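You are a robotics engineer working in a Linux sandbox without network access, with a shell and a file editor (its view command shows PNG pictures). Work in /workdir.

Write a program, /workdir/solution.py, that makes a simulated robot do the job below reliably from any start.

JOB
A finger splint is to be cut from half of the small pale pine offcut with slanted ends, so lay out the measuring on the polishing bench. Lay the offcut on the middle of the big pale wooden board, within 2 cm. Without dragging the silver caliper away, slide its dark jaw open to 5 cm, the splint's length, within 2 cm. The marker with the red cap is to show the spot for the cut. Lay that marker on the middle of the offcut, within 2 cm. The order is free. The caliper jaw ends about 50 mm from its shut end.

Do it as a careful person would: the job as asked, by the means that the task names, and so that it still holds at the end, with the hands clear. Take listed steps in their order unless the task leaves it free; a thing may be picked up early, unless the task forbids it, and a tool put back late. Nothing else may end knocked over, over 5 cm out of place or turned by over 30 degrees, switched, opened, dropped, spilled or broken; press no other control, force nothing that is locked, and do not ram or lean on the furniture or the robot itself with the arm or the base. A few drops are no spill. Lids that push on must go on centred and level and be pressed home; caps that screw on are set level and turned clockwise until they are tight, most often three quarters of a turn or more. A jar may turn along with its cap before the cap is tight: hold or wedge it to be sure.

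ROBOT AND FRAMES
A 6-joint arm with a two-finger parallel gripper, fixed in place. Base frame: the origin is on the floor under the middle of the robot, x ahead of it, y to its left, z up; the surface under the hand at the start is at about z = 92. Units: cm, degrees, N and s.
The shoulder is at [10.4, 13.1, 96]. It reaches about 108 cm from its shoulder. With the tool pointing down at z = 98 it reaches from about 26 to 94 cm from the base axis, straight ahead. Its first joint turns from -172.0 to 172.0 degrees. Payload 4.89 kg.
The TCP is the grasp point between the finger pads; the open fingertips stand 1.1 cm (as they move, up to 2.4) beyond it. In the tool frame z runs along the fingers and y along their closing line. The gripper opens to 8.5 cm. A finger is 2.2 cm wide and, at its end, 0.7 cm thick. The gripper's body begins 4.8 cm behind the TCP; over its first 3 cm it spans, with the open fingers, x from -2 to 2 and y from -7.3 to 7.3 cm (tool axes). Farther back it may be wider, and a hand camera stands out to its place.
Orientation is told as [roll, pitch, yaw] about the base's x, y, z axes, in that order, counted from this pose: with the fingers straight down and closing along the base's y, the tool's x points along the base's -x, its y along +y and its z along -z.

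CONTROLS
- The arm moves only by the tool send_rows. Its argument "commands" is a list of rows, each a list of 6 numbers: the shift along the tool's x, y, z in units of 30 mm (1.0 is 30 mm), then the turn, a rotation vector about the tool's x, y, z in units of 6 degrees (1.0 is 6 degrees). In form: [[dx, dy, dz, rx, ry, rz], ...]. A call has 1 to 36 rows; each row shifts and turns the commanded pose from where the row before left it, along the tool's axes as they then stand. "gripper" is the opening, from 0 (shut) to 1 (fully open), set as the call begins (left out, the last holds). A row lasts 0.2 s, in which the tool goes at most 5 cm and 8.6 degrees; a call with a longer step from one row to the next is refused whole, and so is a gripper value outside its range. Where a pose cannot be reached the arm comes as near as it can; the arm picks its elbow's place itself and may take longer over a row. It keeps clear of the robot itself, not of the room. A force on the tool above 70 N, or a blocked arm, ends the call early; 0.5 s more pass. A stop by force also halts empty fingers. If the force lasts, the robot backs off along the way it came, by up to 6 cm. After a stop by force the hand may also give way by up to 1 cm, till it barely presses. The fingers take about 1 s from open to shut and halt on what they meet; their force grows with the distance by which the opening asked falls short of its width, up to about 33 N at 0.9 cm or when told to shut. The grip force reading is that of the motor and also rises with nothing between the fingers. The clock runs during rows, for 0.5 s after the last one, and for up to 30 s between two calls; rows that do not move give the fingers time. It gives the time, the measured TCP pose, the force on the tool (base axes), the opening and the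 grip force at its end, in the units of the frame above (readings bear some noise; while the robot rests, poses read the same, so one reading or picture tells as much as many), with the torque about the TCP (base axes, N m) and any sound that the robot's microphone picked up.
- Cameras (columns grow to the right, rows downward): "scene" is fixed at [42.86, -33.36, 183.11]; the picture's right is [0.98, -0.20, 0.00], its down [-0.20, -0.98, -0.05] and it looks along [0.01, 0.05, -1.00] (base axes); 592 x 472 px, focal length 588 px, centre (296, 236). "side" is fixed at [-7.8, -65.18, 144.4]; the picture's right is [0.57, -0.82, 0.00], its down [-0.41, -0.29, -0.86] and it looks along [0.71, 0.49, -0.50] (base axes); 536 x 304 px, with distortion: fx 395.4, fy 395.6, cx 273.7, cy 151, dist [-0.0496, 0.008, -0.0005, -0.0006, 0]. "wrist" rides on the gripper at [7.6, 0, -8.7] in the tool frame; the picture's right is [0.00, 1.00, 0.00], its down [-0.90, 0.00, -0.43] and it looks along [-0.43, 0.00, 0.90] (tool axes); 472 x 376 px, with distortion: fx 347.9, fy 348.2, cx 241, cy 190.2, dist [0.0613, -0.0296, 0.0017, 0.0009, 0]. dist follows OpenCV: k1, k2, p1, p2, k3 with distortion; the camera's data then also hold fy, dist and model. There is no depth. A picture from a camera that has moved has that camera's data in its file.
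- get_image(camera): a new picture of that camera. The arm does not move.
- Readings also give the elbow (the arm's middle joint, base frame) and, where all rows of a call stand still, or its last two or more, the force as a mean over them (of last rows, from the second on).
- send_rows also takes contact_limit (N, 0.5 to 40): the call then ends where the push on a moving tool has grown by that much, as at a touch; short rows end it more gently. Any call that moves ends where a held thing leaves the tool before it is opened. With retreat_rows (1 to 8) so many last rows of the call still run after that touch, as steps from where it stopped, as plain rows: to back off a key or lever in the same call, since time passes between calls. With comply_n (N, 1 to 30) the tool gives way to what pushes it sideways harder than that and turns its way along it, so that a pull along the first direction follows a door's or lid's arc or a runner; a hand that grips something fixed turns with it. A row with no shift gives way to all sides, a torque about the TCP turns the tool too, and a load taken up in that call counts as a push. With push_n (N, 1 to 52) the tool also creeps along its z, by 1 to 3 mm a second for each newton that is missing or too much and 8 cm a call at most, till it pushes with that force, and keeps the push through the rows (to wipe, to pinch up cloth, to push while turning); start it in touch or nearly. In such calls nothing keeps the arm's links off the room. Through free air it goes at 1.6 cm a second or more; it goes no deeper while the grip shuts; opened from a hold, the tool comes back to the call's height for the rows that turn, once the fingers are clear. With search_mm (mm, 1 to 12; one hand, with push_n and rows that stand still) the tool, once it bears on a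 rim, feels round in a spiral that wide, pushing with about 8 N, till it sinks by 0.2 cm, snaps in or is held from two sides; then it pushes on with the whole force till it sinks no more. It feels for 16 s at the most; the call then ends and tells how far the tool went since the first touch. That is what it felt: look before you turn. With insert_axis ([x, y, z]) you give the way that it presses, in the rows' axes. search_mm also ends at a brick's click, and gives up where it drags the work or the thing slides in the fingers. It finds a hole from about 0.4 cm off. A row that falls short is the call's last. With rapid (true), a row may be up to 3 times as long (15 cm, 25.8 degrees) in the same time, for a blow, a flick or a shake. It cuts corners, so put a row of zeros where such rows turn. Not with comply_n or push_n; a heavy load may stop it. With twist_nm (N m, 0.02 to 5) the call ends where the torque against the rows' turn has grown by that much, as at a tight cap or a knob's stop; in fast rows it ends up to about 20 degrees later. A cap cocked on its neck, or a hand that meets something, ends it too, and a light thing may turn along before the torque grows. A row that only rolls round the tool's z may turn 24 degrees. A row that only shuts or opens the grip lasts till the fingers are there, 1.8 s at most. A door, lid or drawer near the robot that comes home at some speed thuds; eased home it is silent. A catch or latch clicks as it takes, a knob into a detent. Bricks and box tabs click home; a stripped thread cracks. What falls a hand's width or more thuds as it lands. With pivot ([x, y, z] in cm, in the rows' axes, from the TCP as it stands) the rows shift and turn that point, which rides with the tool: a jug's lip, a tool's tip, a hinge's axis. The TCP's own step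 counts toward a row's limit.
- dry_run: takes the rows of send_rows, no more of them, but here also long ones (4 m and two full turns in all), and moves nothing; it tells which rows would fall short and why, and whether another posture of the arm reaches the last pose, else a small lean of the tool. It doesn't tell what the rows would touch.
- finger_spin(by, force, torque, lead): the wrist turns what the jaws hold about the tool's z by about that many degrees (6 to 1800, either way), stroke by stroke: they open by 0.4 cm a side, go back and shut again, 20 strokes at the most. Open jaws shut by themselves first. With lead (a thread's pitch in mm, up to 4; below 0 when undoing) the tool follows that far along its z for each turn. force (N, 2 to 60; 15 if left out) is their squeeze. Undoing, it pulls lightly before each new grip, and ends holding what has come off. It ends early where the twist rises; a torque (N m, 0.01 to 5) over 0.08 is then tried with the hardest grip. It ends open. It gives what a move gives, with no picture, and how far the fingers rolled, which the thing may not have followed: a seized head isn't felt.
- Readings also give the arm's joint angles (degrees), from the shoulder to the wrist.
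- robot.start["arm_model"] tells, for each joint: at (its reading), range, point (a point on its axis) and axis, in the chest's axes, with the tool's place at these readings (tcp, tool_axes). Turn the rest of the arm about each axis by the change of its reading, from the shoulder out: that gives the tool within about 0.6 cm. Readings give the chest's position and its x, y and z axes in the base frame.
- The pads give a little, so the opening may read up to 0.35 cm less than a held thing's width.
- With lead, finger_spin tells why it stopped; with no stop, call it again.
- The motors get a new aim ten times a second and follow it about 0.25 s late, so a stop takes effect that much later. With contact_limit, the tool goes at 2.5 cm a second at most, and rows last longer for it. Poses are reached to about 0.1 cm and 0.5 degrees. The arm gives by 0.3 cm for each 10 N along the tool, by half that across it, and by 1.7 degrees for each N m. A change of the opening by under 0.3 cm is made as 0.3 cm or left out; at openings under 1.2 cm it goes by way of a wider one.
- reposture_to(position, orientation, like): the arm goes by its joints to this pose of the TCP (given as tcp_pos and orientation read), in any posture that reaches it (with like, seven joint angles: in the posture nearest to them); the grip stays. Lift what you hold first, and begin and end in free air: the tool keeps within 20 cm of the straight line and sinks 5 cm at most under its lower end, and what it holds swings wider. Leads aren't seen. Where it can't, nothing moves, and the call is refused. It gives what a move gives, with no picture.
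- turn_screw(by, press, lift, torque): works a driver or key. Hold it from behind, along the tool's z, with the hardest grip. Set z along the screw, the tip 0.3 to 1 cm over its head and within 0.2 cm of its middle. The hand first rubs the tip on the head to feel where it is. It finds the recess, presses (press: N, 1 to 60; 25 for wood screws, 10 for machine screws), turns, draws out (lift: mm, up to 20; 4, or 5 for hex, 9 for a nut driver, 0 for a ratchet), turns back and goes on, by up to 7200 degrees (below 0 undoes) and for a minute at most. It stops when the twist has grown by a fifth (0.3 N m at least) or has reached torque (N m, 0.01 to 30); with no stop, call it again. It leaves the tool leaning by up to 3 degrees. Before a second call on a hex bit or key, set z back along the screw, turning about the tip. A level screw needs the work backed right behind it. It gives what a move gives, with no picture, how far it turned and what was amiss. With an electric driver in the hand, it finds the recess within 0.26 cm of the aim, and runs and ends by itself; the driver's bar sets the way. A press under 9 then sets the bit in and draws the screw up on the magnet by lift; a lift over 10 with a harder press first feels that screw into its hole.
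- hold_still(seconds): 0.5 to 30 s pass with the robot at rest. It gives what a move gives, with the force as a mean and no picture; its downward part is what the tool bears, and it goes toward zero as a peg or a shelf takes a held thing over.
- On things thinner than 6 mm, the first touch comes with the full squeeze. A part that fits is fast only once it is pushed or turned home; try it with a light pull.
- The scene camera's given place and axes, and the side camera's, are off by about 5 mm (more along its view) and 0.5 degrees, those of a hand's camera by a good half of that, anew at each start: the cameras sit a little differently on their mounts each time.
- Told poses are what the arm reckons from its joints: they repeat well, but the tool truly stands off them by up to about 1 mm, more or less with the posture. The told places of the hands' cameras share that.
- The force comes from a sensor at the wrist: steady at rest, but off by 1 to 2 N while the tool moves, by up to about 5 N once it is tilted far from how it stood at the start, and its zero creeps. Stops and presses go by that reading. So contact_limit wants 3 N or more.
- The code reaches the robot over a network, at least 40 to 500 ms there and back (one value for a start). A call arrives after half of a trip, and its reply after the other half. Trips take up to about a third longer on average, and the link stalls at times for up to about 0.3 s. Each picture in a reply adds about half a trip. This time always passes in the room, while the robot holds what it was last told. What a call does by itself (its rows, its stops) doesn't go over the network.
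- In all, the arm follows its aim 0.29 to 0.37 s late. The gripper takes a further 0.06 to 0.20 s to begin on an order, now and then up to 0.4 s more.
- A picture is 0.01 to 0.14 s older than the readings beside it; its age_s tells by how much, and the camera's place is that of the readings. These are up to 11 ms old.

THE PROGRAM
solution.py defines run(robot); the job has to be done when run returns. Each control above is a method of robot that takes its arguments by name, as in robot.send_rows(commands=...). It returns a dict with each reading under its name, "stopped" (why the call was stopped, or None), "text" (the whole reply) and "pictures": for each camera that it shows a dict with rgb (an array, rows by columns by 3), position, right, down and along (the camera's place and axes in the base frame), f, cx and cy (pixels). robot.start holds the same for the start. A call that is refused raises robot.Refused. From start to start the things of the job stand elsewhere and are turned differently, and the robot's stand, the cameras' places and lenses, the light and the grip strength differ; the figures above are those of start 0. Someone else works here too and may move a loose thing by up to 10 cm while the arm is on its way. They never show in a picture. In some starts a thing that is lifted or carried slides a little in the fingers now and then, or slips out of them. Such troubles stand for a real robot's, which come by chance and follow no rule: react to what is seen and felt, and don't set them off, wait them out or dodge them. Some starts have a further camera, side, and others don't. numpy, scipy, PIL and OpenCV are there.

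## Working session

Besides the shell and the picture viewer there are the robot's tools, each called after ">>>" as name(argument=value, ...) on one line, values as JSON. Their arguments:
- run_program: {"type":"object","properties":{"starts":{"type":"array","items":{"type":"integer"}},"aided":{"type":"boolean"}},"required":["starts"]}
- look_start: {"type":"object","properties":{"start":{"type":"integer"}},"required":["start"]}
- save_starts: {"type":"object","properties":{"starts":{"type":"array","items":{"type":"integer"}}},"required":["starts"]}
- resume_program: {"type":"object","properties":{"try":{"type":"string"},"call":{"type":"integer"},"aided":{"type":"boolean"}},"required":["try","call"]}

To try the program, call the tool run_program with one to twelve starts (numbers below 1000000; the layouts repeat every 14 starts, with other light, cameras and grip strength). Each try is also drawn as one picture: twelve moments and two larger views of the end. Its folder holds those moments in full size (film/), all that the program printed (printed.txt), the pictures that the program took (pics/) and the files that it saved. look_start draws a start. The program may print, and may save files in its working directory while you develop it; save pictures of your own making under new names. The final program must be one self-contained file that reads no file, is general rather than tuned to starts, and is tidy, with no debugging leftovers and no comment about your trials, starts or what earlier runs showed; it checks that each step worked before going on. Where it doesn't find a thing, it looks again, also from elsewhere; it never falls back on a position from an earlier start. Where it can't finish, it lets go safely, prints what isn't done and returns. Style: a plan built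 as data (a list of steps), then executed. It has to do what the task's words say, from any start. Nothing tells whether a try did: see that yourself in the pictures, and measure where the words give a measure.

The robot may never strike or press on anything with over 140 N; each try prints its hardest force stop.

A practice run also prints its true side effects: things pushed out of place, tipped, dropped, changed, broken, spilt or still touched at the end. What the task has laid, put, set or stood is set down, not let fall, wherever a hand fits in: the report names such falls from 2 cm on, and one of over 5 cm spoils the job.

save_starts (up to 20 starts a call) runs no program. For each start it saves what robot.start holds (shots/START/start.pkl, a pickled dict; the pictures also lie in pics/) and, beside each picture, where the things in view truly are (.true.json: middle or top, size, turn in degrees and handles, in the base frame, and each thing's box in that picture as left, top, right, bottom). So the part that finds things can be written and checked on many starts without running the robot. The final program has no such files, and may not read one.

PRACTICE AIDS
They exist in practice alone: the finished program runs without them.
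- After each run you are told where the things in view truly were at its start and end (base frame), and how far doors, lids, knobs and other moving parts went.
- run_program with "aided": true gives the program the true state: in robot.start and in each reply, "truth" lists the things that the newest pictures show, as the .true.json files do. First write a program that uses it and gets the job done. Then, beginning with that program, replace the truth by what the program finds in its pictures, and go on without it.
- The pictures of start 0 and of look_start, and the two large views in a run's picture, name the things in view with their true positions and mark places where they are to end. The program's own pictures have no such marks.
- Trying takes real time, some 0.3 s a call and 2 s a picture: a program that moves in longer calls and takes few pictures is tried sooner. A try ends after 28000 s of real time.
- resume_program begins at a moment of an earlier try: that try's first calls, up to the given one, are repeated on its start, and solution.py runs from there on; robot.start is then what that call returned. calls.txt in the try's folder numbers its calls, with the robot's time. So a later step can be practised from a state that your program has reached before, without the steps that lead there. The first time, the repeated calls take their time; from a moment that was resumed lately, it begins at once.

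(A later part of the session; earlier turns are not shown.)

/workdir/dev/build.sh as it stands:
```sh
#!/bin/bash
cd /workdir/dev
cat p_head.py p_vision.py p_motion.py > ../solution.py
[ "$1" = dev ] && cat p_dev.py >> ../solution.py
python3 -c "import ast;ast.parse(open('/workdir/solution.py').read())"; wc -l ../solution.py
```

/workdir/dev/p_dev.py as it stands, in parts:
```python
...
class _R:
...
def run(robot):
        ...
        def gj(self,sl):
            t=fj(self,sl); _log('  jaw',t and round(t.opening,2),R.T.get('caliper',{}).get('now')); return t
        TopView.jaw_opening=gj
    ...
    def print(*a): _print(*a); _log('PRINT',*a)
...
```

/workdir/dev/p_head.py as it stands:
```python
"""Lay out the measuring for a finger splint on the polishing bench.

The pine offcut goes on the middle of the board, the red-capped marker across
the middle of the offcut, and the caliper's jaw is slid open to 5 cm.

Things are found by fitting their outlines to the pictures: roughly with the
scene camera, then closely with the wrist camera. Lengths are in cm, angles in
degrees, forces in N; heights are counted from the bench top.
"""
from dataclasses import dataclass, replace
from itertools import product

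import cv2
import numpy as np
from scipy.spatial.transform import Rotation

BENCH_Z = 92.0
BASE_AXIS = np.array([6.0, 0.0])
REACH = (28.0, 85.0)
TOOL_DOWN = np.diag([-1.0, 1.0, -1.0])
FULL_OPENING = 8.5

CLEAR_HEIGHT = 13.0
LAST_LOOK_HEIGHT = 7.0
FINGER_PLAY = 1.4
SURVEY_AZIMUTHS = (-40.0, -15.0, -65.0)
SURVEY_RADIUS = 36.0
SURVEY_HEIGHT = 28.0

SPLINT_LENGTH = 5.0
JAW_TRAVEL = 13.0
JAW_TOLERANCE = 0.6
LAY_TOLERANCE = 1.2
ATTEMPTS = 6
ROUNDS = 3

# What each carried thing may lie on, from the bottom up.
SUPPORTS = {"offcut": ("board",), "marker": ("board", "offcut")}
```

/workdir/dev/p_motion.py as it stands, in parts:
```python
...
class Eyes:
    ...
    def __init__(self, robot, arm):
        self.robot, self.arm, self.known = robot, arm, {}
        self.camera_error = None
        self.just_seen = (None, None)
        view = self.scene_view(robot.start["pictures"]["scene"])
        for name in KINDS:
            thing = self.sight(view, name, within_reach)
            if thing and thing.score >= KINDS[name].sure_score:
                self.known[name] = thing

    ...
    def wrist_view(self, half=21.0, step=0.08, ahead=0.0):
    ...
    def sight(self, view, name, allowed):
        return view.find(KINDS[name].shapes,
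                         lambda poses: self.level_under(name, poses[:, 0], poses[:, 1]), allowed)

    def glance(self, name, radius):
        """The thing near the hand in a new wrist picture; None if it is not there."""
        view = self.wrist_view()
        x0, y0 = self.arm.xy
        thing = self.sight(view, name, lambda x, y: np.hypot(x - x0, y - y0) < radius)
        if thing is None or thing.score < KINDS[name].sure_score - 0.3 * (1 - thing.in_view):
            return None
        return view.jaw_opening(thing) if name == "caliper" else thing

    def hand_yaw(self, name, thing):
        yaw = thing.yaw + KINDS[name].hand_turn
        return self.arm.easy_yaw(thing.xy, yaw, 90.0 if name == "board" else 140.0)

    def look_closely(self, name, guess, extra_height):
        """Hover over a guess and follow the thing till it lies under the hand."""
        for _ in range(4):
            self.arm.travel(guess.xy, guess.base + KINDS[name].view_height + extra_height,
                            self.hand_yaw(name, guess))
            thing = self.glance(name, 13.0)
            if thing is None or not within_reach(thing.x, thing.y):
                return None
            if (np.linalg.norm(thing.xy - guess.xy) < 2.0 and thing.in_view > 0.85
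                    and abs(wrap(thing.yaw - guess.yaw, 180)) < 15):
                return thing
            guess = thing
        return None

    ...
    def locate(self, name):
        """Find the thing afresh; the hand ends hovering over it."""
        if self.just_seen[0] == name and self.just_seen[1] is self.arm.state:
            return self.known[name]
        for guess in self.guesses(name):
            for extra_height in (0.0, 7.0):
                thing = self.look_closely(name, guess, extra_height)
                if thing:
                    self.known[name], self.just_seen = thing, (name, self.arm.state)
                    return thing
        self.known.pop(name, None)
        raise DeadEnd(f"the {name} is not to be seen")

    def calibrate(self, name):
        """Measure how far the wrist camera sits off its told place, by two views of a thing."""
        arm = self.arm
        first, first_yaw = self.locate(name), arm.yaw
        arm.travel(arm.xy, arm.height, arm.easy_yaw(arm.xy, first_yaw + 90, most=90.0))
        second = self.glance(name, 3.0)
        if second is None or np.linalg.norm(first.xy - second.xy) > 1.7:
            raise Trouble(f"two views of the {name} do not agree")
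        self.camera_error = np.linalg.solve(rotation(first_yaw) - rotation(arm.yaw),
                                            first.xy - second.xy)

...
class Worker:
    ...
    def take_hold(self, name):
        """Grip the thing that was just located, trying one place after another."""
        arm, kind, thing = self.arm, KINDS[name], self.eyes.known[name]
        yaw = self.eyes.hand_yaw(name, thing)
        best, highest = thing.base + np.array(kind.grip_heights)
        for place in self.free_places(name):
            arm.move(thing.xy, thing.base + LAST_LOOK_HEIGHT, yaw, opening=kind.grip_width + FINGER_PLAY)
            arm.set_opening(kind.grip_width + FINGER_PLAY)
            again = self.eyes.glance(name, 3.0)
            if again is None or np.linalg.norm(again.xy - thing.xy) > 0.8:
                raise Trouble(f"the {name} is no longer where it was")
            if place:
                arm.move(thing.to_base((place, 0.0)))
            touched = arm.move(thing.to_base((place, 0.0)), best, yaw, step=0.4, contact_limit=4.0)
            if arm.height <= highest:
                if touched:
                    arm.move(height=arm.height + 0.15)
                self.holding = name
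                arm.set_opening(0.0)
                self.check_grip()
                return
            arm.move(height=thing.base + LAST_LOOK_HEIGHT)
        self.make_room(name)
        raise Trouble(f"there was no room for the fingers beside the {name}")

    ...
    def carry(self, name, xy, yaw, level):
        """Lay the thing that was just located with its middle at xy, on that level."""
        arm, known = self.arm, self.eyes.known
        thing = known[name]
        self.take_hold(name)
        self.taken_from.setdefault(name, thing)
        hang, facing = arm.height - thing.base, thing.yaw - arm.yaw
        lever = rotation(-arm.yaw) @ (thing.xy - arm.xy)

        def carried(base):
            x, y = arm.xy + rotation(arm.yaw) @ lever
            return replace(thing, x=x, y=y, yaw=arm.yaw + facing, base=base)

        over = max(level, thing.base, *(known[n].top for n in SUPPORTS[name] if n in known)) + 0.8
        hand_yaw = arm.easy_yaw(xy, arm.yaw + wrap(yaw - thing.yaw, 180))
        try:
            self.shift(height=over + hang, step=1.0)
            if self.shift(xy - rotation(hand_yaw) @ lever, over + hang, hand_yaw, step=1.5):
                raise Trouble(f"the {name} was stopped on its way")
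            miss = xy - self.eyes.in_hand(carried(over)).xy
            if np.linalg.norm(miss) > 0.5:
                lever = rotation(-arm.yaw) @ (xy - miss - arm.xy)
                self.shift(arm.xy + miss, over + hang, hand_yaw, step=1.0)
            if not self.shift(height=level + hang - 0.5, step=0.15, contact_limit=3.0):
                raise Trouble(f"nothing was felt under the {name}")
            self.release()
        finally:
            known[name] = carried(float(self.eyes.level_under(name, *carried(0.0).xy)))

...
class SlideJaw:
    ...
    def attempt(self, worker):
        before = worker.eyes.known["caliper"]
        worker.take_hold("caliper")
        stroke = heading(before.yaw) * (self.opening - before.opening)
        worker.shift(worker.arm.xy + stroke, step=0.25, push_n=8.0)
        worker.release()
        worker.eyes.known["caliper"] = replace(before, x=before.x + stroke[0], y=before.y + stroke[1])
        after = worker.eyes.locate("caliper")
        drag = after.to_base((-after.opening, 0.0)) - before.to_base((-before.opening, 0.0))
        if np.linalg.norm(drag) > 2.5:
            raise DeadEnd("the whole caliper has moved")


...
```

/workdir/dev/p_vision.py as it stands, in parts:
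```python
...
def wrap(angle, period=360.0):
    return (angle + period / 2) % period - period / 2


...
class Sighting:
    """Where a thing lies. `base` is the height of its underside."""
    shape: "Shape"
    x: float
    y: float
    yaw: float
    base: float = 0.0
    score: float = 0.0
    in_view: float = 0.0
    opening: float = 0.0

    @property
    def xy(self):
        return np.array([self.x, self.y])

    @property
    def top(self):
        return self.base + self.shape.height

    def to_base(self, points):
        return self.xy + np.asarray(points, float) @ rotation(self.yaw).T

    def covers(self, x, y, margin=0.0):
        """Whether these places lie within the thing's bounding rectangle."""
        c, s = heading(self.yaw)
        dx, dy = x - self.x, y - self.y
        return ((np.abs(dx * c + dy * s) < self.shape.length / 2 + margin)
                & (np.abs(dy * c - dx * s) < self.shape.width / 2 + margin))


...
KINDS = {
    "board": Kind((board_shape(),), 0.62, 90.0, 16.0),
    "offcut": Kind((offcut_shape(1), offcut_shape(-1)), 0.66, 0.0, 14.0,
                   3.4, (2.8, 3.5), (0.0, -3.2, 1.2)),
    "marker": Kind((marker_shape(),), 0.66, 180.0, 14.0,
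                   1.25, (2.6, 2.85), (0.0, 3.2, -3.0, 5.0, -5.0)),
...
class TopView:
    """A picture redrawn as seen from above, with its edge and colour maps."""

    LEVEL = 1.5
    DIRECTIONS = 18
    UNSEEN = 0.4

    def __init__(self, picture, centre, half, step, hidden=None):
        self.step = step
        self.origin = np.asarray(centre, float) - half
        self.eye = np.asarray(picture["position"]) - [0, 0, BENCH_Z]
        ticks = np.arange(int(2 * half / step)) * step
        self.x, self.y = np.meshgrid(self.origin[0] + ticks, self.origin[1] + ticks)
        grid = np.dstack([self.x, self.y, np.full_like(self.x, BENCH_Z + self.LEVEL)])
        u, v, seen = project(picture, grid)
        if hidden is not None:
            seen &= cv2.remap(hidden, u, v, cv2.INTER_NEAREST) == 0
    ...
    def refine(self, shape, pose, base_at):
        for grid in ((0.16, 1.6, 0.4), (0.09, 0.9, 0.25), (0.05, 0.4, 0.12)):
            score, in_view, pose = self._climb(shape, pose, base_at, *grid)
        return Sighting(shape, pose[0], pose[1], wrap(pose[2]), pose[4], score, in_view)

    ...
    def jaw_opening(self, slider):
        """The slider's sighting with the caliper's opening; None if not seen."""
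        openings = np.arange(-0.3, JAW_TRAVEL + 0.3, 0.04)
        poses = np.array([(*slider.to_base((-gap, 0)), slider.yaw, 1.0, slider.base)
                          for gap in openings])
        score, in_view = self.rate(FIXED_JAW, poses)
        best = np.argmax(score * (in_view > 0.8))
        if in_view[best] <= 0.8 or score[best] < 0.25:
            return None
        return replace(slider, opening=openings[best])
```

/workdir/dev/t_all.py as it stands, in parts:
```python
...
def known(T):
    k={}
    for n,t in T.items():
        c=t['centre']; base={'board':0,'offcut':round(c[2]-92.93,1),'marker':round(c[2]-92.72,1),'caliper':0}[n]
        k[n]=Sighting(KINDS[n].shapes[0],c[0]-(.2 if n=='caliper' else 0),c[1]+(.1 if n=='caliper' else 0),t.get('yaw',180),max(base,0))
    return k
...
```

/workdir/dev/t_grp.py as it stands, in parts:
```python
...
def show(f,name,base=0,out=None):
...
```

```bash
cd /workdir/dev; python3 - <<'E'
v=open('p_vision.py').read()
v=v.replace("        for grid in ((0.16, 1.6, 0.4), (0.09, 0.9, 0.25), (0.05, 0.4, 0.12)):","        for grid in self.FINE_GRIDS:")
v=v.replace("    UNSEEN = 0.4\n","    UNSEEN = 0.4\n    FINE_GRIDS = ((0.16, 1.2, 0.5), (0.16, 0.6, 0.4), (0.08, 0.6, 0.3),\n                  (0.08, 0.3, 0.2), (0.04, 0.2, 0.1))\n")
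v=v.replace('''        """The slider's sighting with the caliper's opening; None if not seen."""''','''        """How far the slider stands from the caliper's fixed jaw; None if that does not show."""''')
v=v.replace('''        if in_view[best] <= 0.8 or score[best] < 0.25:
            return None
        return replace(slider, opening=openings[best])''','''        return openings[best] if in_view[best] > 0.8 and score[best] > 0.35 else None''')
v=v.replace('''    """Where a thing lies. `base` is the height of its underside."""''','''    """Where a thing lies. `base` is the height of its underside, `opening` a caliper's gap."""''')
open('p_vision.py','w').write(v)
m=open('p_motion.py').read()
a=m.index('    def glance('); b=m.index('    def hand_yaw(')
m=m[:a]+'''    def glance(self, name, radius):
        """The thing near the hand in a new wrist picture; None if it is not there.

        A weaker fit will do for a thing that is partly hidden, or that lies
        just where an earlier close look showed it.
        """
        view = self.wrist_view()
        x0, y0 = self.arm.xy
        thing = self.sight(view, name, lambda x, y: np.hypot(x - x0, y - y0) < radius)
        if thing is None:
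            return None
        needed = KINDS[name].sure_score - 0.3 * (1 - thing.in_view)
        if name in self.seen_closely and thing.lies_like(self.known.get(name), 0.8):
            needed -= 0.07
        if thing.score < needed:
            return None
        return replace(thing, opening=view.jaw_opening(thing)) if name == "caliper" else thing

'''+m[b:]
m=m.replace('''            if (np.linalg.norm(thing.xy - guess.xy) < 2.0 and thing.in_view > 0.85
                    and abs(wrap(thing.yaw - guess.yaw, 180)) < 15):
''','''            if thing.lies_like(guess, 2.0) and thing.in_view > 0.85 and thing.opening is not None:
''')
m=m.replace('''            again = self.eyes.glance(name, 3.0)
            if again is None or np.linalg.norm(again.xy - thing.xy) > 0.8:
''','''            if not thing.lies_like(self.eyes.glance(name, 6.0), 0.7):
''')
m=m.replace('''        if second is None or np.linalg.norm(first.xy - second.xy) > 1.7:''','''        if not first.lies_like(second, 1.7):''')
m=m.replace('''        if self.just_seen[0] == name and self.just_seen[1] is self.arm.state:
            return''','''        if self.seen_closely.get(name) is self.arm.state:
            return''')
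m=m.replace('''                    self.known[name], self.just_seen = thing, (name, self.arm.state)
''','''                    self.known[name], self.seen_closely[name] = thing, self.arm.state
''')
m=m.replace('''        self.robot, self.arm, self.known = robot, arm, {}
        self.camera_error = None
        self.just_seen = (None, None)
''','''        self.robot, self.arm = robot, arm
        self.known = {}
        self.seen_closely = {}      # the arm's readings at each thing's last close look
        self.camera_error = None    # in the hand's level axes
''')
m=m.replace("np.linalg.norm(miss) > 0.5","np.linalg.norm(miss) > 0.8")
m=m.replace("step=0.25, push_n=8.0","step=0.6, push_n=5.0")
open('p_motion.py','w').write(m)
v=open('p_vision.py').read()
v=v.replace('''    def covers(self''','''    def lies_like(self, other, distance):
        return (other is not None and np.linalg.norm(self.xy - other.xy) < distance
                and abs(wrap(self.yaw - other.yaw, 180)) < 15)

    def covers(self''')
open('p_vision.py','w').write(v)
d=open('p_dev.py').read()
d=d.replace("t and round(t.opening,2)","t if t is None else round(t,2)")
open('p_dev.py','w').write(d)
E
./build.sh dev
cat > rep.py <<'E'
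import sys,glob,re
for d in sorted(glob.glob('/workdir/runs/'+sys.argv[1]+'_*'),key=lambda d:int(d.split('start')[-1])):
    L=open(d+'/log.txt').read()
    sc={}
    for m in re.finditer(r'v(\d+) (sight|in_hand) (\w+) .* s([\d.]+) v([\d.]+)',L):
        if int(m[1]): sc.setdefault(m[3][0]+('h' if m[2]=='in_hand' else ''),[]).append(float(m[4]))
    print(d[14:],' '.join(f'{k}{min(v):.2f}/{len(v)}' for k,v in sc.items()),re.findall(r'CAL (.*)',L),'jaw',re.findall(r'TRUE caliper.* ([\d.]+)\n',L))
    for l in L.split('\n'):
        if 'left the tool' in l or ('PRINT' in l and 'laid out' not in l): print('     ',l[:150])
E
```

```text
936 ../solution.py
```

>>> run_program(starts=[17,18,19,20,21,22,23,24,25,26,27,28], aided=true)

```text
start 17: the program ran to its end; ended at 187 s after 110 calls; force stops 0; side effects: none; picture: runs/018_start17/film.png
truly, at the start (base frame, cm): split pine offcut middle [44.0, -25.8, 92.9], turned -90.0 degrees; bare maple board middle [50.0, -37.0, 92.9], turned 180.0 degrees; caliper jaw middle [52.7, -57.1, 93.0], slid to -0.0 (shut 0.0, open 13.0); marker middle [45.5, -48.4, 92.8], turned 177.0 degrees; polishing compound bar middle [62.0, -25.0, 95.9], turned 175.0 degrees; felt bob middle [43.8, -17.8, 93.1], turned 75.0 degrees; polishing compound bar middle [62.0, -25.0, 93.3], turned -175.0 degrees; wood block middle [46.0, -11.0, 92.6], turned 180.0 degrees; marker middle [65.1, -20.5, 92.8], turned -167.0 degrees; hex nut middle [60.4, -13.5, 92.4], turned 106.0 degrees; hand file middle [60.5, -17.8, 93.0], turned -168.0 degrees; sanding drum middle [56.0, -6.2, 92.7], turned -94.0 degrees; felt bob middle [70.2, -22.7, 93.1], turned -79.0 degrees; pin punch middle [58.0, -8.9, 92.4], turned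 -153.0 degrees; grinding point middle [71.7, -31.7, 92.4], turned 142.0 degrees; marker middle [61.6, -46.8, 92.8], turned -168.0 degrees
truly, at the end (base frame, cm): split pine offcut middle [50.1, -36.9, 94.7], turned -90.0 degrees; bare maple board middle [50.0, -37.0, 92.9], turned 180.0 degrees; caliper jaw middle [48.3, -58.1, 93.0], slid to 4.35 (shut 0.0, open 13.0); marker middle [50.1, -37.0, 96.4], turned -180.0 degrees; polishing compound bar middle [62.0, -25.0, 95.9], turned 175.0 degrees; marker middle [61.6, -46.8, 92.8], turned -168.0 degrees; polishing compound bar middle [62.0, -25.0, 93.3], turned -175.0 degrees; felt bob middle [43.8, -17.8, 93.1], turned 75.0 degrees; slide caliper middle [46.1, -59.9, 92.2], turned -175.0 degrees; grinding point middle [71.7, -31.7, 92.4], turned 142.0 degrees; marker middle [65.1, -20.5, 92.8], turned -167.0 degrees; felt bob middle [70.2, -22.7, 93.1], turned -79.0 degrees; hex nut middle [60.4, -13.5, 92.4], turned 106.0 degrees; sanding drum middle [69.0, -56.5, 92.7], turned 152.0 degrees; hand file middle [60.5, -17.8, 93.0], turned -168.0 degrees; wood block middle [46.0, -11.0, 92.6], turned 180.0 degrees
truly, parts that move: caliper jaw slides from 0 (shut) to 130 (open) mm: -0 at the start, -0 to 43.5 on the way, 43.5 at the end
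Not done: slide the caliper's jaw open to 5 cm.

start 18: the program ran to its end; ended at 259 s after 150 calls; force stops 0; side effects: none; picture: runs/018_start18/film.png
truly, at the start (base frame, cm): split pine offcut middle [49.0, -25.8, 92.9], turned -90.0 degrees; bare maple board middle [55.0, -37.0, 92.9], turned 180.0 degrees; caliper jaw middle [57.7, -57.1, 93.0], slid to -0.0 (shut 0.0, open 13.0); marker middle [50.3, -51.3, 92.8], turned 177.0 degrees; felt bob middle [48.8, -17.8, 93.1], turned 75.0 degrees; slide caliper middle [51.0, -58.7, 92.2], turned 180.0 degrees; polishing compound bar middle [67.0, -25.0, 95.9], turned 175.0 degrees; marker middle [66.6, -46.8, 92.8], turned -168.0 degrees; polishing compound bar middle [67.0, -25.0, 93.3], turned -175.0 degrees; wood block middle [51.0, -11.0, 92.6], turned 180.0 degrees; marker middle [70.1, -20.5, 92.8], turned -167.0 degrees; hex nut middle [65.4, -13.5, 92.4], turned 106.0 degrees; felt bob middle [46.9, -69.0, 93.1], turned -94.0 degrees; sanding drum middle [46.8, -4.0, 92.7], turned 148.0 degrees; sanding drum middle [59.6, -65.5, 92.7], turned 2.0 degrees; grinding point middle [76.7, -31.7, 92.4], turned 142.0 degrees
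truly, at the end (base frame, cm): split pine offcut middle [55.0, -37.3, 94.7], turned -127.0 degrees; bare maple board middle [55.0, -37.0, 92.9], turned 180.0 degrees; caliper jaw middle [52.6, -57.2, 93.0], slid to 5.07 (shut 0.0, open 13.0); marker middle [54.9, -37.2, 96.4], turned 143.0 degrees; slide caliper middle [51.0, -58.8, 92.2], turned -179.0 degrees; sanding drum middle [59.6, -65.5, 92.7], turned 2.0 degrees; felt bob middle [46.9, -69.0, 93.1], turned -94.0 degrees; hex nut middle [47.6, -72.9, 92.4], turned 59.0 degrees; marker middle [66.6, -46.8, 92.8], turned -168.0 degrees; grinding point middle [70.9, -59.5, 92.4], turned 161.0 degrees; polishing compound bar middle [70.2, -64.0, 93.3], turned -179.0 degrees; rag middle [62.7, -73.2, 93.3], its own corners [[69.5, -77.4, 93.4], [62.6, -77.2, 92.1], [59.7, -79.7, 92.1], [53.6, -68.0, 92.1]], 47% lying open; sanding drum middle [74.0, -56.5, 92.7], turned 152.0 degrees; grinding point middle [75.6, -61.7, 92.4], turned 113.0 degrees; polishing compound bar middle [84.0, -62.0, 119.9], turned -100.0 degrees; polishing compound bar middle [67.0, -25.0, 95.9], turned 175.0 degrees
truly, parts that move: caliper jaw slides from 0 (shut) to 130 (open) mm: -0 at the start, -0 to 50.7 on the way, 50.7 at the end
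To lay the marker on the middle of the offcut: the marker is no longer where it was.
The measuring is laid out.

start 19: the program ran to its end; ended at 99 s after 62 calls; force stops 0; side effects: none; picture: runs/018_start19/film.png
truly, at the start (base frame, cm): split pine offcut middle [49.0, -15.8, 92.9], turned -90.0 degrees; bare maple board middle [55.0, -27.0, 92.9], turned 180.0 degrees; caliper jaw middle [57.7, -47.1, 93.0], slid to -0.0 (shut 0.0, open 13.0); marker middle [48.3, -38.5, 92.8], turned 177.0 degrees; felt bob middle [46.9, -59.0, 93.1], turned -94.0 degrees; slide caliper middle [51.0, -48.7, 92.2], turned 180.0 degrees; hex nut middle [47.7, -62.8, 92.4], turned 59.0 degrees
truly, at the end (base frame, cm): split pine offcut middle [54.9, -26.9, 94.7], turned -91.0 degrees; bare maple board middle [55.0, -27.0, 92.9], turned 180.0 degrees; caliper jaw middle [53.1, -47.2, 93.0], slid to 4.58 (shut 0.0, open 13.0); marker middle [55.1, -26.9, 96.4], turned 179.0 degrees; slide caliper middle [51.0, -48.8, 92.2], turned 180.0 degrees; sanding drum middle [59.6, -55.5, 92.7], turned 2.0 degrees; felt bob middle [46.9, -59.0, 93.1], turned -94.0 degrees; marker middle [66.6, -36.8, 92.8], turned -168.0 degrees; hex nut middle [47.7, -62.8, 92.4], turned 59.0 degrees; grinding point middle [70.9, -49.5, 92.4], turned 161.0 degrees; polishing compound bar middle [70.2, -53.9, 93.3], turned -179.0 degrees; rag middle [62.7, -63.1, 93.3], its own corners [[69.6, -67.3, 93.4], [62.6, -67.2, 92.1], [59.8, -69.7, 92.1], [53.6, -57.9, 92.1]], 47% lying open; sanding drum middle [74.1, -46.4, 92.7], turned 152.0 degrees; grinding point middle [75.6, -51.7, 92.4], turned 113.0 degrees; ball bearing middle [46.2, -71.5, 92.5], turned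 7.0 degrees; screwdriver middle [79.2, -32.3, 93.6], turned 179.0 degrees
truly, parts that move: caliper jaw slides from 0 (shut) to 130 (open) mm: -0 at the start, -0 to 45.8 on the way, 45.8 at the end
The measuring is laid out.

start 20: the program ran to its end; ended at 162 s after 104 calls; force stops 0; side effects: none; picture: runs/018_start20/film.png
truly, at the start (base frame, cm): split pine offcut middle [49.0, -20.8, 92.9], turned -90.0 degrees; bare maple board middle [55.0, -32.0, 92.9], turned 180.0 degrees; caliper jaw middle [57.7, -52.1, 93.0], slid to -0.0 (shut 0.0, open 13.0); marker middle [48.2, -44.9, 92.8], turned 177.0 degrees; rotary tool cord middle [60.2, 14.5, 118.5]; rotary tool switch middle [57.1, 14.0, 97.6], slid to 0.0 (shut 0.0, open 1.4); rotary tool middle [56.2, 14.0, 94.6], turned -180.0 degrees; sanding drum middle [46.8, 1.0, 92.7], turned 148.0 degrees; sanding drum middle [61.0, -1.2, 92.7], turned -94.0 degrees; felt polishing bob middle [69.7, 14.0, 94.6], turned to -0.0 degrees (shut 0.0, open 360.0); wood block middle [51.0, -6.0, 92.6], turned 180.0 degrees; grinding point middle [67.9, 0.3, 92.4], turned 144.0 degrees; pin punch middle [63.0, -3.9, 92.4], turned -153.0 degrees; felt bob middle [48.8, -12.7, 93.1], turned 75.0 degrees; hex nut middle [65.4, -8.5, 92.4], turned 106.0 degrees; ball bearing middle [76.1, 8.6, 92.5], turned 84.0 degrees
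truly, at the end (base frame, cm): split pine offcut middle [55.1, -32.1, 94.7], turned -95.0 degrees; bare maple board middle [55.0, -32.0, 92.9], turned -180.0 degrees; caliper jaw middle [52.9, -51.8, 93.0], slid to 4.73 (shut 0.0, open 13.0); marker middle [55.3, -31.9, 96.4], turned 175.0 degrees; slide caliper middle [51.1, -53.5, 92.2], turned -178.0 degrees; sanding drum middle [59.6, -60.5, 92.7], turned 2.0 degrees; felt bob middle [46.9, -64.0, 93.1], turned -94.0 degrees; marker middle [66.6, -41.8, 92.8], turned -168.0 degrees; hex nut middle [47.7, -67.8, 92.4], turned 59.0 degrees; grinding point middle [70.9, -54.5, 92.4], turned 161.0 degrees; polishing compound bar middle [70.2, -58.9, 93.3], turned -179.0 degrees; rag middle [62.7, -68.1, 93.3], its own corners [[69.6, -72.3, 93.4], [62.6, -72.2, 92.1], [59.8, -74.7, 92.1], [53.6, -62.9, 92.1]], 47% lying open; sanding drum middle [74.1, -51.4, 92.7], turned 152.0 degrees; grinding point middle [75.6, -56.7, 92.4], turned 113.0 degrees; ball bearing middle [46.2, -76.5, 92.5], turned 7.0 degrees; polishing compound bar middle [67.0, -20.0, 95.9], turned 175.0 degrees
truly, parts that move: caliper jaw slides from 0 (shut) to 130 (open) mm: -0 at the start, -0 to 47.3 on the way, 47.3 at the end; rotary tool switch slides from 0 (shut) to 14 (open) mm: 0 at the start, 0 to 0 on the way, 0 at the end; felt polishing bob turns from 0 (shut) to 360 (open) degrees: -0 at the start, -0 to -0 on the way, -0 at the end
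To lay the offcut on the middle of the board: the offcut is no longer where it was.
The measuring is laid out.

start 21: the program ran to its end; ended at 112 s after 74 calls; force stops 0; side effects: none; picture: runs/018_start21/film.png
truly, at the start (base frame, cm): split pine offcut middle [49.0, -20.8, 92.9], turned -90.0 degrees; bare maple board middle [55.0, -32.0, 92.9], turned 180.0 degrees; caliper jaw middle [57.7, -52.1, 93.0], slid to -0.0 (shut 0.0, open 13.0); marker middle [49.9, -45.0, 92.8], turned 177.0 degrees; slide caliper middle [51.0, -53.7, 92.2], turned 180.0 degrees; marker middle [66.6, -41.8, 92.8], turned -168.0 degrees; felt bob middle [46.9, -64.0, 93.1], turned -94.0 degrees; sanding drum middle [59.6, -60.5, 92.7], turned 2.0 degrees; felt bob middle [48.8, -12.8, 93.1], turned 75.0 degrees; polishing compound bar middle [67.0, -20.0, 95.9], turned 175.0 degrees; hex nut middle [47.6, -67.9, 92.4], turned 59.0 degrees; polishing compound bar middle [67.0, -20.0, 93.3], turned -175.0 degrees; grinding point middle [70.9, -54.5, 92.4], turned 161.0 degrees; sanding drum middle [74.0, -51.5, 92.7], turned 152.0 degrees; polishing compound bar middle [70.2, -59.0, 93.3], turned -179.0 degrees; wood block middle [51.0, -6.0, 92.6], turned 180.0 degrees
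truly, at the end (base frame, cm): split pine offcut middle [55.2, -32.0, 94.7], turned -96.0 degrees; bare maple board middle [55.0, -32.0, 92.9], turned 180.0 degrees; caliper jaw middle [52.8, -52.2, 93.0], slid to 4.89 (shut 0.0, open 13.0); marker middle [55.2, -32.0, 96.4], turned 174.0 degrees; slide caliper middle [51.0, -53.8, 92.2], turned -180.0 degrees; sanding drum middle [59.6, -60.5, 92.7], turned 2.0 degrees; felt bob middle [46.9, -64.0, 93.1], turned -94.0 degrees; hex nut middle [47.6, -67.9, 92.4], turned 59.0 degrees; marker middle [66.6, -41.8, 92.8], turned -168.0 degrees; grinding point middle [70.9, -54.5, 92.4], turned 161.0 degrees; polishing compound bar middle [70.2, -59.0, 93.3], turned -179.0 degrees; rag middle [62.7, -68.2, 93.3], its own corners [[69.5, -72.4, 93.4], [62.6, -72.2, 92.1], [59.7, -74.7, 92.1], [53.6, -63.0, 92.1]], 47% lying open; sanding drum middle [74.0, -51.5, 92.7], turned 152.0 degrees; grinding point middle [75.6, -56.7, 92.4], turned 113.0 degrees; ball bearing middle [46.1, -76.5, 92.5], turned 7.0 degrees; screwdriver middle [79.2, -37.3, 93.6], turned 179.0 degrees
truly, parts that move: caliper jaw slides from 0 (shut) to 130 (open) mm: -0 at the start, -0 to 48.9 on the way, 48.9 at the end
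To lay the offcut on the middle of the board: the offcut is not between the fingers.
The measuring is laid out.

start 22: the program ran to its end; ended at 118 s after 65 calls; force stops 0; side effects: none; picture: runs/018_start22/film.png
truly, at the start (base frame, cm): split pine offcut middle [49.0, -25.8, 92.9], turned -90.0 degrees; bare maple board middle [55.0, -37.0, 92.9], turned 180.0 degrees; caliper jaw middle [57.7, -57.1, 93.0], slid to -0.0 (shut 0.0, open 13.0); marker middle [50.9, -49.1, 92.8], turned 177.0 degrees; polishing compound bar middle [67.0, -25.0, 95.9], turned 175.0 degrees; felt bob middle [48.8, -17.8, 93.1], turned 75.0 degrees; polishing compound bar middle [67.0, -25.0, 93.3], turned -175.0 degrees; hex nut middle [65.4, -13.5, 92.4], turned 106.0 degrees; wood block middle [51.0, -11.0, 92.6], turned 180.0 degrees; marker middle [70.1, -20.5, 92.8], turned -167.0 degrees; sanding drum middle [61.0, -6.2, 92.7], turned -94.0 degrees; pin punch middle [63.0, -8.9, 92.4], turned -153.0 degrees; hand file middle [65.5, -17.8, 93.0], turned -168.0 degrees; felt bob middle [75.2, -22.7, 93.1], turned -79.0 degrees; grinding point middle [67.9, -4.8, 92.4], turned 144.0 degrees; rotary tool cord middle [60.2, 9.4, 118.5]
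truly, at the end (base frame, cm): split pine offcut middle [54.7, -37.0, 94.7], turned -91.0 degrees; bare maple board middle [55.0, -37.0, 92.9], turned 180.0 degrees; caliper jaw middle [52.8, -57.3, 93.0], slid to 4.89 (shut 0.0, open 13.0); marker middle [54.9, -37.0, 96.4], turned 179.0 degrees; slide caliper middle [51.0, -58.9, 92.2], turned -179.0 degrees; sanding drum middle [59.6, -65.5, 92.7], turned 2.0 degrees; felt bob middle [46.9, -69.0, 93.1], turned -94.0 degrees; hex nut middle [47.6, -72.9, 92.4], turned 59.0 degrees; marker middle [66.6, -46.8, 92.8], turned -168.0 degrees; grinding point middle [70.9, -59.5, 92.4], turned 161.0 degrees; rag middle [62.7, -73.2, 93.3], its own corners [[69.5, -77.4, 93.4], [62.6, -77.2, 92.1], [59.7, -79.7, 92.1], [53.6, -68.0, 92.1]], 47% lying open; polishing compound bar middle [70.2, -64.0, 93.3], turned -179.0 degrees; sanding drum middle [74.0, -56.5, 92.7], turned 152.0 degrees; grinding point middle [75.6, -61.7, 92.4], turned 113.0 degrees; ball bearing middle [46.1, -81.5, 92.5], turned 7.0 degrees; polishing compound bar middle [84.0, -62.0, 119.9], turned -100.0 degrees
truly, parts that move: caliper jaw slides from 0 (shut) to 130 (open) mm: -0 at the start, -0 to 48.9 on the way, 48.9 at the end
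The measuring is laid out.

start 23: the program ran to its end; ended at 102 s after 62 calls; force stops 0; side effects: none; picture: runs/018_start23/film.png
truly, at the start (base frame, cm): split pine offcut middle [49.0, -15.8, 92.9], turned -90.0 degrees; bare maple board middle [55.0, -27.0, 92.9], turned 180.0 degrees; caliper jaw middle [57.7, -47.1, 93.0], slid to -0.0 (shut 0.0, open 13.0); marker middle [48.5, -40.5, 92.8], turned 177.0 degrees; felt bob middle [46.9, -59.0, 93.1], turned -94.0 degrees; hex nut middle [47.6, -62.9, 92.4], turned 59.0 degrees; slide caliper middle [51.0, -48.7, 92.2], turned 180.0 degrees; ball bearing middle [46.1, -71.5, 92.5], turned 7.0 degrees
truly, at the end (base frame, cm): split pine offcut middle [55.1, -27.0, 94.7], turned -90.0 degrees; bare maple board middle [55.0, -27.0, 92.9], turned 180.0 degrees; caliper jaw middle [52.9, -47.1, 93.0], slid to 4.77 (shut 0.0, open 13.0); marker middle [55.2, -27.0, 96.4], turned 180.0 degrees; slide caliper middle [51.0, -48.8, 92.2], turned -180.0 degrees; sanding drum middle [59.6, -55.5, 92.7], turned 2.0 degrees; felt bob middle [46.9, -59.0, 93.1], turned -94.0 degrees; marker middle [66.6, -36.8, 92.8], turned -168.0 degrees; hex nut middle [47.6, -62.9, 92.4], turned 59.0 degrees; grinding point middle [70.9, -49.5, 92.4], turned 161.0 degrees; polishing compound bar middle [70.2, -54.0, 93.3], turned -179.0 degrees; rag middle [62.7, -63.2, 93.3], its own corners [[69.5, -67.4, 93.4], [62.6, -67.2, 92.1], [59.7, -69.7, 92.1], [53.6, -58.0, 92.1]], 47% lying open; sanding drum middle [74.0, -46.5, 92.7], turned 152.0 degrees; grinding point middle [75.6, -51.7, 92.4], turned 113.0 degrees; ball bearing middle [46.1, -71.5, 92.5], turned 7.0 degrees; polishing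 compound bar middle [84.0, -52.0, 119.9], turned -100.0 degrees
truly, parts that move: caliper jaw slides from 0 (shut) to 130 (open) mm: -0 at the start, -0 to 47.7 on the way, 47.7 at the end
The measuring is laid out.

start 24: the program ran to its end; ended at 126 s after 82 calls; force stops 0; side effects: none; picture: runs/018_start24/film.png
truly, at the start (base frame, cm): split pine offcut middle [49.0, -25.8, 92.9], turned -90.0 degrees; bare maple board middle [55.0, -37.0, 92.9], turned 180.0 degrees; caliper jaw middle [57.7, -57.1, 93.0], slid to -0.0 (shut 0.0, open 13.0); marker middle [50.4, -49.9, 92.8], turned 177.0 degrees
truly, at the end (base frame, cm): split pine offcut middle [55.0, -36.8, 94.7], turned -95.0 degrees; bare maple board middle [55.0, -37.0, 92.9], turned 180.0 degrees; caliper jaw middle [53.0, -57.2, 93.0], slid to 4.63 (shut 0.0, open 13.0); marker middle [55.1, -36.8, 96.4], turned 175.0 degrees; slide caliper middle [51.0, -58.9, 92.2], turned -180.0 degrees; sanding drum middle [59.6, -65.5, 92.7], turned 2.0 degrees; felt bob middle [46.9, -69.0, 93.1], turned -94.0 degrees; marker middle [66.6, -46.8, 92.8], turned -168.0 degrees; hex nut middle [47.7, -72.8, 92.4], turned 59.0 degrees; grinding point middle [70.9, -59.5, 92.4], turned 161.0 degrees; polishing compound bar middle [70.2, -63.9, 93.3], turned -179.0 degrees; rag middle [62.7, -73.1, 93.3], its own corners [[69.6, -77.3, 93.4], [62.6, -77.2, 92.1], [59.8, -79.7, 92.1], [53.6, -67.9, 92.1]], 47% lying open; sanding drum middle [74.1, -56.4, 92.7], turned 152.0 degrees; grinding point middle [75.6, -61.7, 92.4], turned 113.0 degrees; ball bearing middle [46.2, -81.5, 92.5], turned 7.0 degrees; screwdriver middle [79.2, -42.3, 93.6], turned 179.0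 degrees
truly, parts that move: caliper jaw slides from 0 (shut) to 130 (open) mm: -0 at the start, -0 to 46.3 on the way, 46.3 at the end
To lay the offcut on the middle of the board: the offcut is no longer where it was.
The measuring is laid out.

start 25: the program ran to its end; ended at 121 s after 75 calls; force stops 0; side effects: none; picture: runs/018_start25/film.png
truly, at the start (base frame, cm): split pine offcut middle [44.0, -15.8, 92.9], turned -90.0 degrees; bare maple board middle [50.0, -27.0, 92.9], turned 180.0 degrees; caliper jaw middle [52.7, -47.1, 93.0], slid to -0.0 (shut 0.0, open 13.0); marker middle [46.3, -39.6, 92.8], turned 177.0 degrees; felt bob middle [41.9, -59.0, 93.1], turned -94.0 degrees; slide caliper middle [46.0, -48.7, 92.2], turned 180.0 degrees; hex nut middle [42.7, -62.8, 92.4], turned 59.0 degrees
truly, at the end (base frame, cm): split pine offcut middle [50.0, -27.7, 94.7], turned -92.0 degrees; bare maple board middle [50.0, -27.0, 92.9], turned -180.0 degrees; caliper jaw middle [47.8, -47.3, 93.0], slid to 4.92 (shut 0.0, open 13.0); marker middle [50.0, -27.9, 96.4], turned 178.0 degrees; slide caliper middle [46.0, -48.9, 92.2], turned -179.0 degrees; sanding drum middle [54.6, -55.5, 92.7], turned 2.0 degrees; felt bob middle [41.9, -59.0, 93.1], turned -94.0 degrees; hex nut middle [42.7, -62.8, 92.4], turned 59.0 degrees; marker middle [61.6, -36.8, 92.8], turned -168.0 degrees; grinding point middle [65.9, -49.5, 92.4], turned 161.0 degrees; polishing compound bar middle [65.2, -53.9, 93.3], turned -179.0 degrees; rag middle [57.7, -63.1, 93.3], its own corners [[64.6, -67.3, 93.4], [57.6, -67.2, 92.1], [54.8, -69.7, 92.1], [48.6, -57.9, 92.1]], 47% lying open; sanding drum middle [69.1, -46.4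, 92.7], turned 152.0 degrees; grinding point middle [70.6, -51.7, 92.4], turned 113.0 degrees; ball bearing middle [41.2, -71.5, 92.5], turned 7.0 degrees; polishing compound bar middle [79.0, -52.0, 119.9], turned -100.0 degrees
truly, parts that move: caliper jaw slides from 0 (shut) to 130 (open) mm: -0 at the start, -0 to 49.2 on the way, 49.2 at the end
To lay the offcut on the middle of the board: the offcut is not between the fingers.
The measuring is laid out.

start 26: the program ran to its end; ended at 129 s after 62 calls; force stops 0; side effects: none; picture: runs/018_start26/film.png
truly, at the start (base frame, cm): split pine offcut middle [49.0, -15.8, 92.9], turned -90.0 degrees; bare maple board middle [55.0, -27.0, 92.9], turned 180.0 degrees; caliper jaw middle [57.7, -47.1, 93.0], slid to -0.0 (shut 0.0, open 13.0); marker middle [48.9, -39.5, 92.8], turned 177.0 degrees; polishing compound bar middle [67.0, -15.0, 95.9], turned 175.0 degrees; marker middle [66.6, -36.8, 92.8], turned -168.0 degrees; slide caliper middle [51.0, -48.7, 92.2], turned 180.0 degrees; felt bob middle [48.8, -7.8, 93.1], turned 75.0 degrees; polishing compound bar middle [67.0, -15.0, 93.3], turned -175.0 degrees; wood block middle [51.0, -1.0, 92.6], turned 180.0 degrees; marker middle [70.1, -10.5, 92.8], turned -167.0 degrees; grinding point middle [76.7, -21.7, 92.4], turned 142.0 degrees; felt bob middle [75.2, -12.7, 93.1], turned -79.0 degrees; sanding drum middle [59.6, -55.5, 92.7], turned 2.0 degrees; hex nut middle [65.4, -3.5, 92.4], turned 106.0 degrees; sanding drum middle [74.0, -46.5, 92.7], turned 152.0 degrees
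truly, at the end (base frame, cm): split pine offcut middle [55.0, -26.9, 94.7], turned -91.0 degrees; bare maple board middle [55.0, -27.0, 92.9], turned 180.0 degrees; caliper jaw middle [53.0, -47.1, 93.0], slid to 4.65 (shut 0.0, open 13.0); marker middle [54.9, -26.9, 96.4], turned 180.0 degrees; slide caliper middle [51.0, -48.8, 92.2], turned -180.0 degrees; sanding drum middle [59.6, -55.5, 92.7], turned 2.0 degrees; felt bob middle [46.9, -59.0, 93.1], turned -94.0 degrees; marker middle [66.6, -36.8, 92.8], turned -168.0 degrees; hex nut middle [47.6, -62.9, 92.4], turned 59.0 degrees; grinding point middle [70.9, -49.5, 92.4], turned 161.0 degrees; polishing compound bar middle [70.2, -54.0, 93.3], turned -179.0 degrees; rag middle [62.7, -63.2, 93.3], its own corners [[69.5, -67.4, 93.4], [62.6, -67.2, 92.1], [59.7, -69.7, 92.1], [53.6, -58.0, 92.1]], 47% lying open; sanding drum middle [74.0, -46.5, 92.7], turned 152.0 degrees; grinding point middle [75.6, -51.7, 92.4], turned 113.0 degrees; polishing compound bar middle [84.0, -52.0, 119.9], turned -100.0 degrees; screwdriver middle [79.2, -32.3, 93.6], turned 179.0 degrees
truly, parts that move: caliper jaw slides from 0 (shut) to 130 (open) mm: -0 at the start, -0 to 46.5 on the way, 46.5 at the end
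The measuring is laid out.

start 27: the program ran to its end; ended at 113 s after 72 calls; force stops 0; side effects: none; picture: runs/018_start27/film.png
truly, at the start (base frame, cm): split pine offcut middle [49.0, -20.8, 92.9], turned -90.0 degrees; bare maple board middle [55.0, -32.0, 92.9], turned 180.0 degrees; caliper jaw middle [57.7, -52.1, 93.0], slid to -0.0 (shut 0.0, open 13.0); marker middle [49.1, -43.4, 92.8], turned 177.0 degrees; slide caliper middle [51.0, -53.7, 92.2], turned 180.0 degrees; felt bob middle [46.9, -64.0, 93.1], turned -94.0 degrees; hex nut middle [47.7, -67.8, 92.4], turned 59.0 degrees
truly, at the end (base frame, cm): split pine offcut middle [54.9, -31.9, 94.7], turned -91.0 degrees; bare maple board middle [55.0, -32.0, 92.9], turned 180.0 degrees; caliper jaw middle [52.6, -52.2, 93.0], slid to 5.03 (shut 0.0, open 13.0); marker middle [54.9, -32.1, 96.4], turned 178.0 degrees; slide caliper middle [51.0, -53.9, 92.2], turned -179.0 degrees; sanding drum middle [59.6, -60.5, 92.7], turned 2.0 degrees; felt bob middle [46.9, -64.0, 93.1], turned -94.0 degrees; hex nut middle [47.7, -67.8, 92.4], turned 59.0 degrees; marker middle [66.6, -41.8, 92.8], turned -168.0 degrees; grinding point middle [70.9, -54.5, 92.4], turned 161.0 degrees; rag middle [62.7, -68.1, 93.3], its own corners [[69.6, -72.3, 93.4], [62.6, -72.2, 92.1], [59.8, -74.7, 92.1], [53.6, -62.9, 92.1]], 47% lying open; polishing compound bar middle [70.2, -58.9, 93.3], turned -179.0 degrees; sanding drum middle [74.1, -51.4, 92.7], turned 152.0 degrees; grinding point middle [75.6, -56.7, 92.4], turned 113.0 degrees; polishing compound bar middle [84.0, -57.0, 119.9], turned -100.0 degrees; polishing compound bar middle [67.0, -20.0, 95.9], turned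 175.0 degrees
truly, parts that move: caliper jaw slides from 0 (shut) to 130 (open) mm: -0 at the start, -0 to 50.3 on the way, 50.3 at the end
To lay the marker on the middle of the offcut: the marker is no longer where it was.
The measuring is laid out.

start 28: the program ran to its end; ended at 101 s after 62 calls; force stops 0; side effects: none; picture: runs/018_start28/film.png
truly, at the start (base frame, cm): split pine offcut middle [49.0, -20.8, 92.9], turned -90.0 degrees; bare maple board middle [55.0, -32.0, 92.9], turned 180.0 degrees; caliper jaw middle [57.7, -52.1, 93.0], slid to -0.0 (shut 0.0, open 13.0); marker middle [49.2, -44.7, 92.8], turned 177.0 degrees; rotary tool cord middle [60.2, 14.4, 118.5]; sanding drum middle [46.8, 1.0, 92.7], turned 148.0 degrees; rotary tool switch middle [57.2, 14.0, 97.6], slid to 0.0 (shut 0.0, open 1.4); wood block middle [51.0, -6.0, 92.6], turned 180.0 degrees; felt bob middle [48.8, -12.8, 93.1], turned 75.0 degrees; rotary tool middle [56.3, 14.0, 94.6], turned 180.0 degrees; sanding drum middle [61.0, -1.2, 92.7], turned -94.0 degrees; pin punch middle [63.0, -3.9, 92.4], turned -153.0 degrees; grinding point middle [67.9, 0.2, 92.4], turned 144.0 degrees; hex nut middle [65.4, -8.5, 92.4], turned 106.0 degrees; felt polishing bob middle [69.7, 14.0, 94.6], turned to -0.0 degrees (shut 0.0, open 360.0); polishing compound bar middle [67.0, -20.0, 95.9], turned 175.0 degrees
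truly, at the end (base frame, cm): split pine offcut middle [54.8, -32.5, 94.7], turned -90.0 degrees; bare maple board middle [55.0, -32.0, 92.9], turned 180.0 degrees; caliper jaw middle [52.6, -52.1, 93.0], slid to 5.06 (shut 0.0, open 13.0); marker middle [54.8, -32.6, 96.4], turned 180.0 degrees; slide caliper middle [51.0, -53.8, 92.2], turned 180.0 degrees; sanding drum middle [59.6, -60.5, 92.7], turned 2.0 degrees; felt bob middle [46.9, -64.0, 93.1], turned -94.0 degrees; hex nut middle [47.6, -67.9, 92.4], turned 59.0 degrees; marker middle [66.6, -41.8, 92.8], turned -168.0 degrees; grinding point middle [70.9, -54.5, 92.4], turned 161.0 degrees; polishing compound bar middle [70.2, -59.0, 93.3], turned -179.0 degrees; rag middle [62.7, -68.2, 93.3], its own corners [[69.5, -72.4, 93.4], [62.6, -72.2, 92.1], [59.7, -74.7, 92.1], [53.6, -63.0, 92.1]], 47% lying open; sanding drum middle [74.0, -51.5, 92.7], turned 152.0 degrees; grinding point middle [75.6, -56.7, 92.4], turned 113.0 degrees; ball bearing middle [46.1, -76.5, 92.5], turned 7.0 degrees; polishing compound bar middle [84.0, -57.0, 119.9], turned -100.0 degrees
truly, parts that move: caliper jaw slides from 0 (shut) to 130 (open) mm: -0 at the start, -0 to 50.6 on the way, 50.6 at the end; rotary tool switch slides from 0 (shut) to 14 (open) mm: 0 at the start, 0 to 0 on the way, 0 at the end; felt polishing bob turns from 0 (shut) to 360 (open) degrees: -0 at the start, -0 to -0 on the way, -0 at the end
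The measuring is laid out.
```

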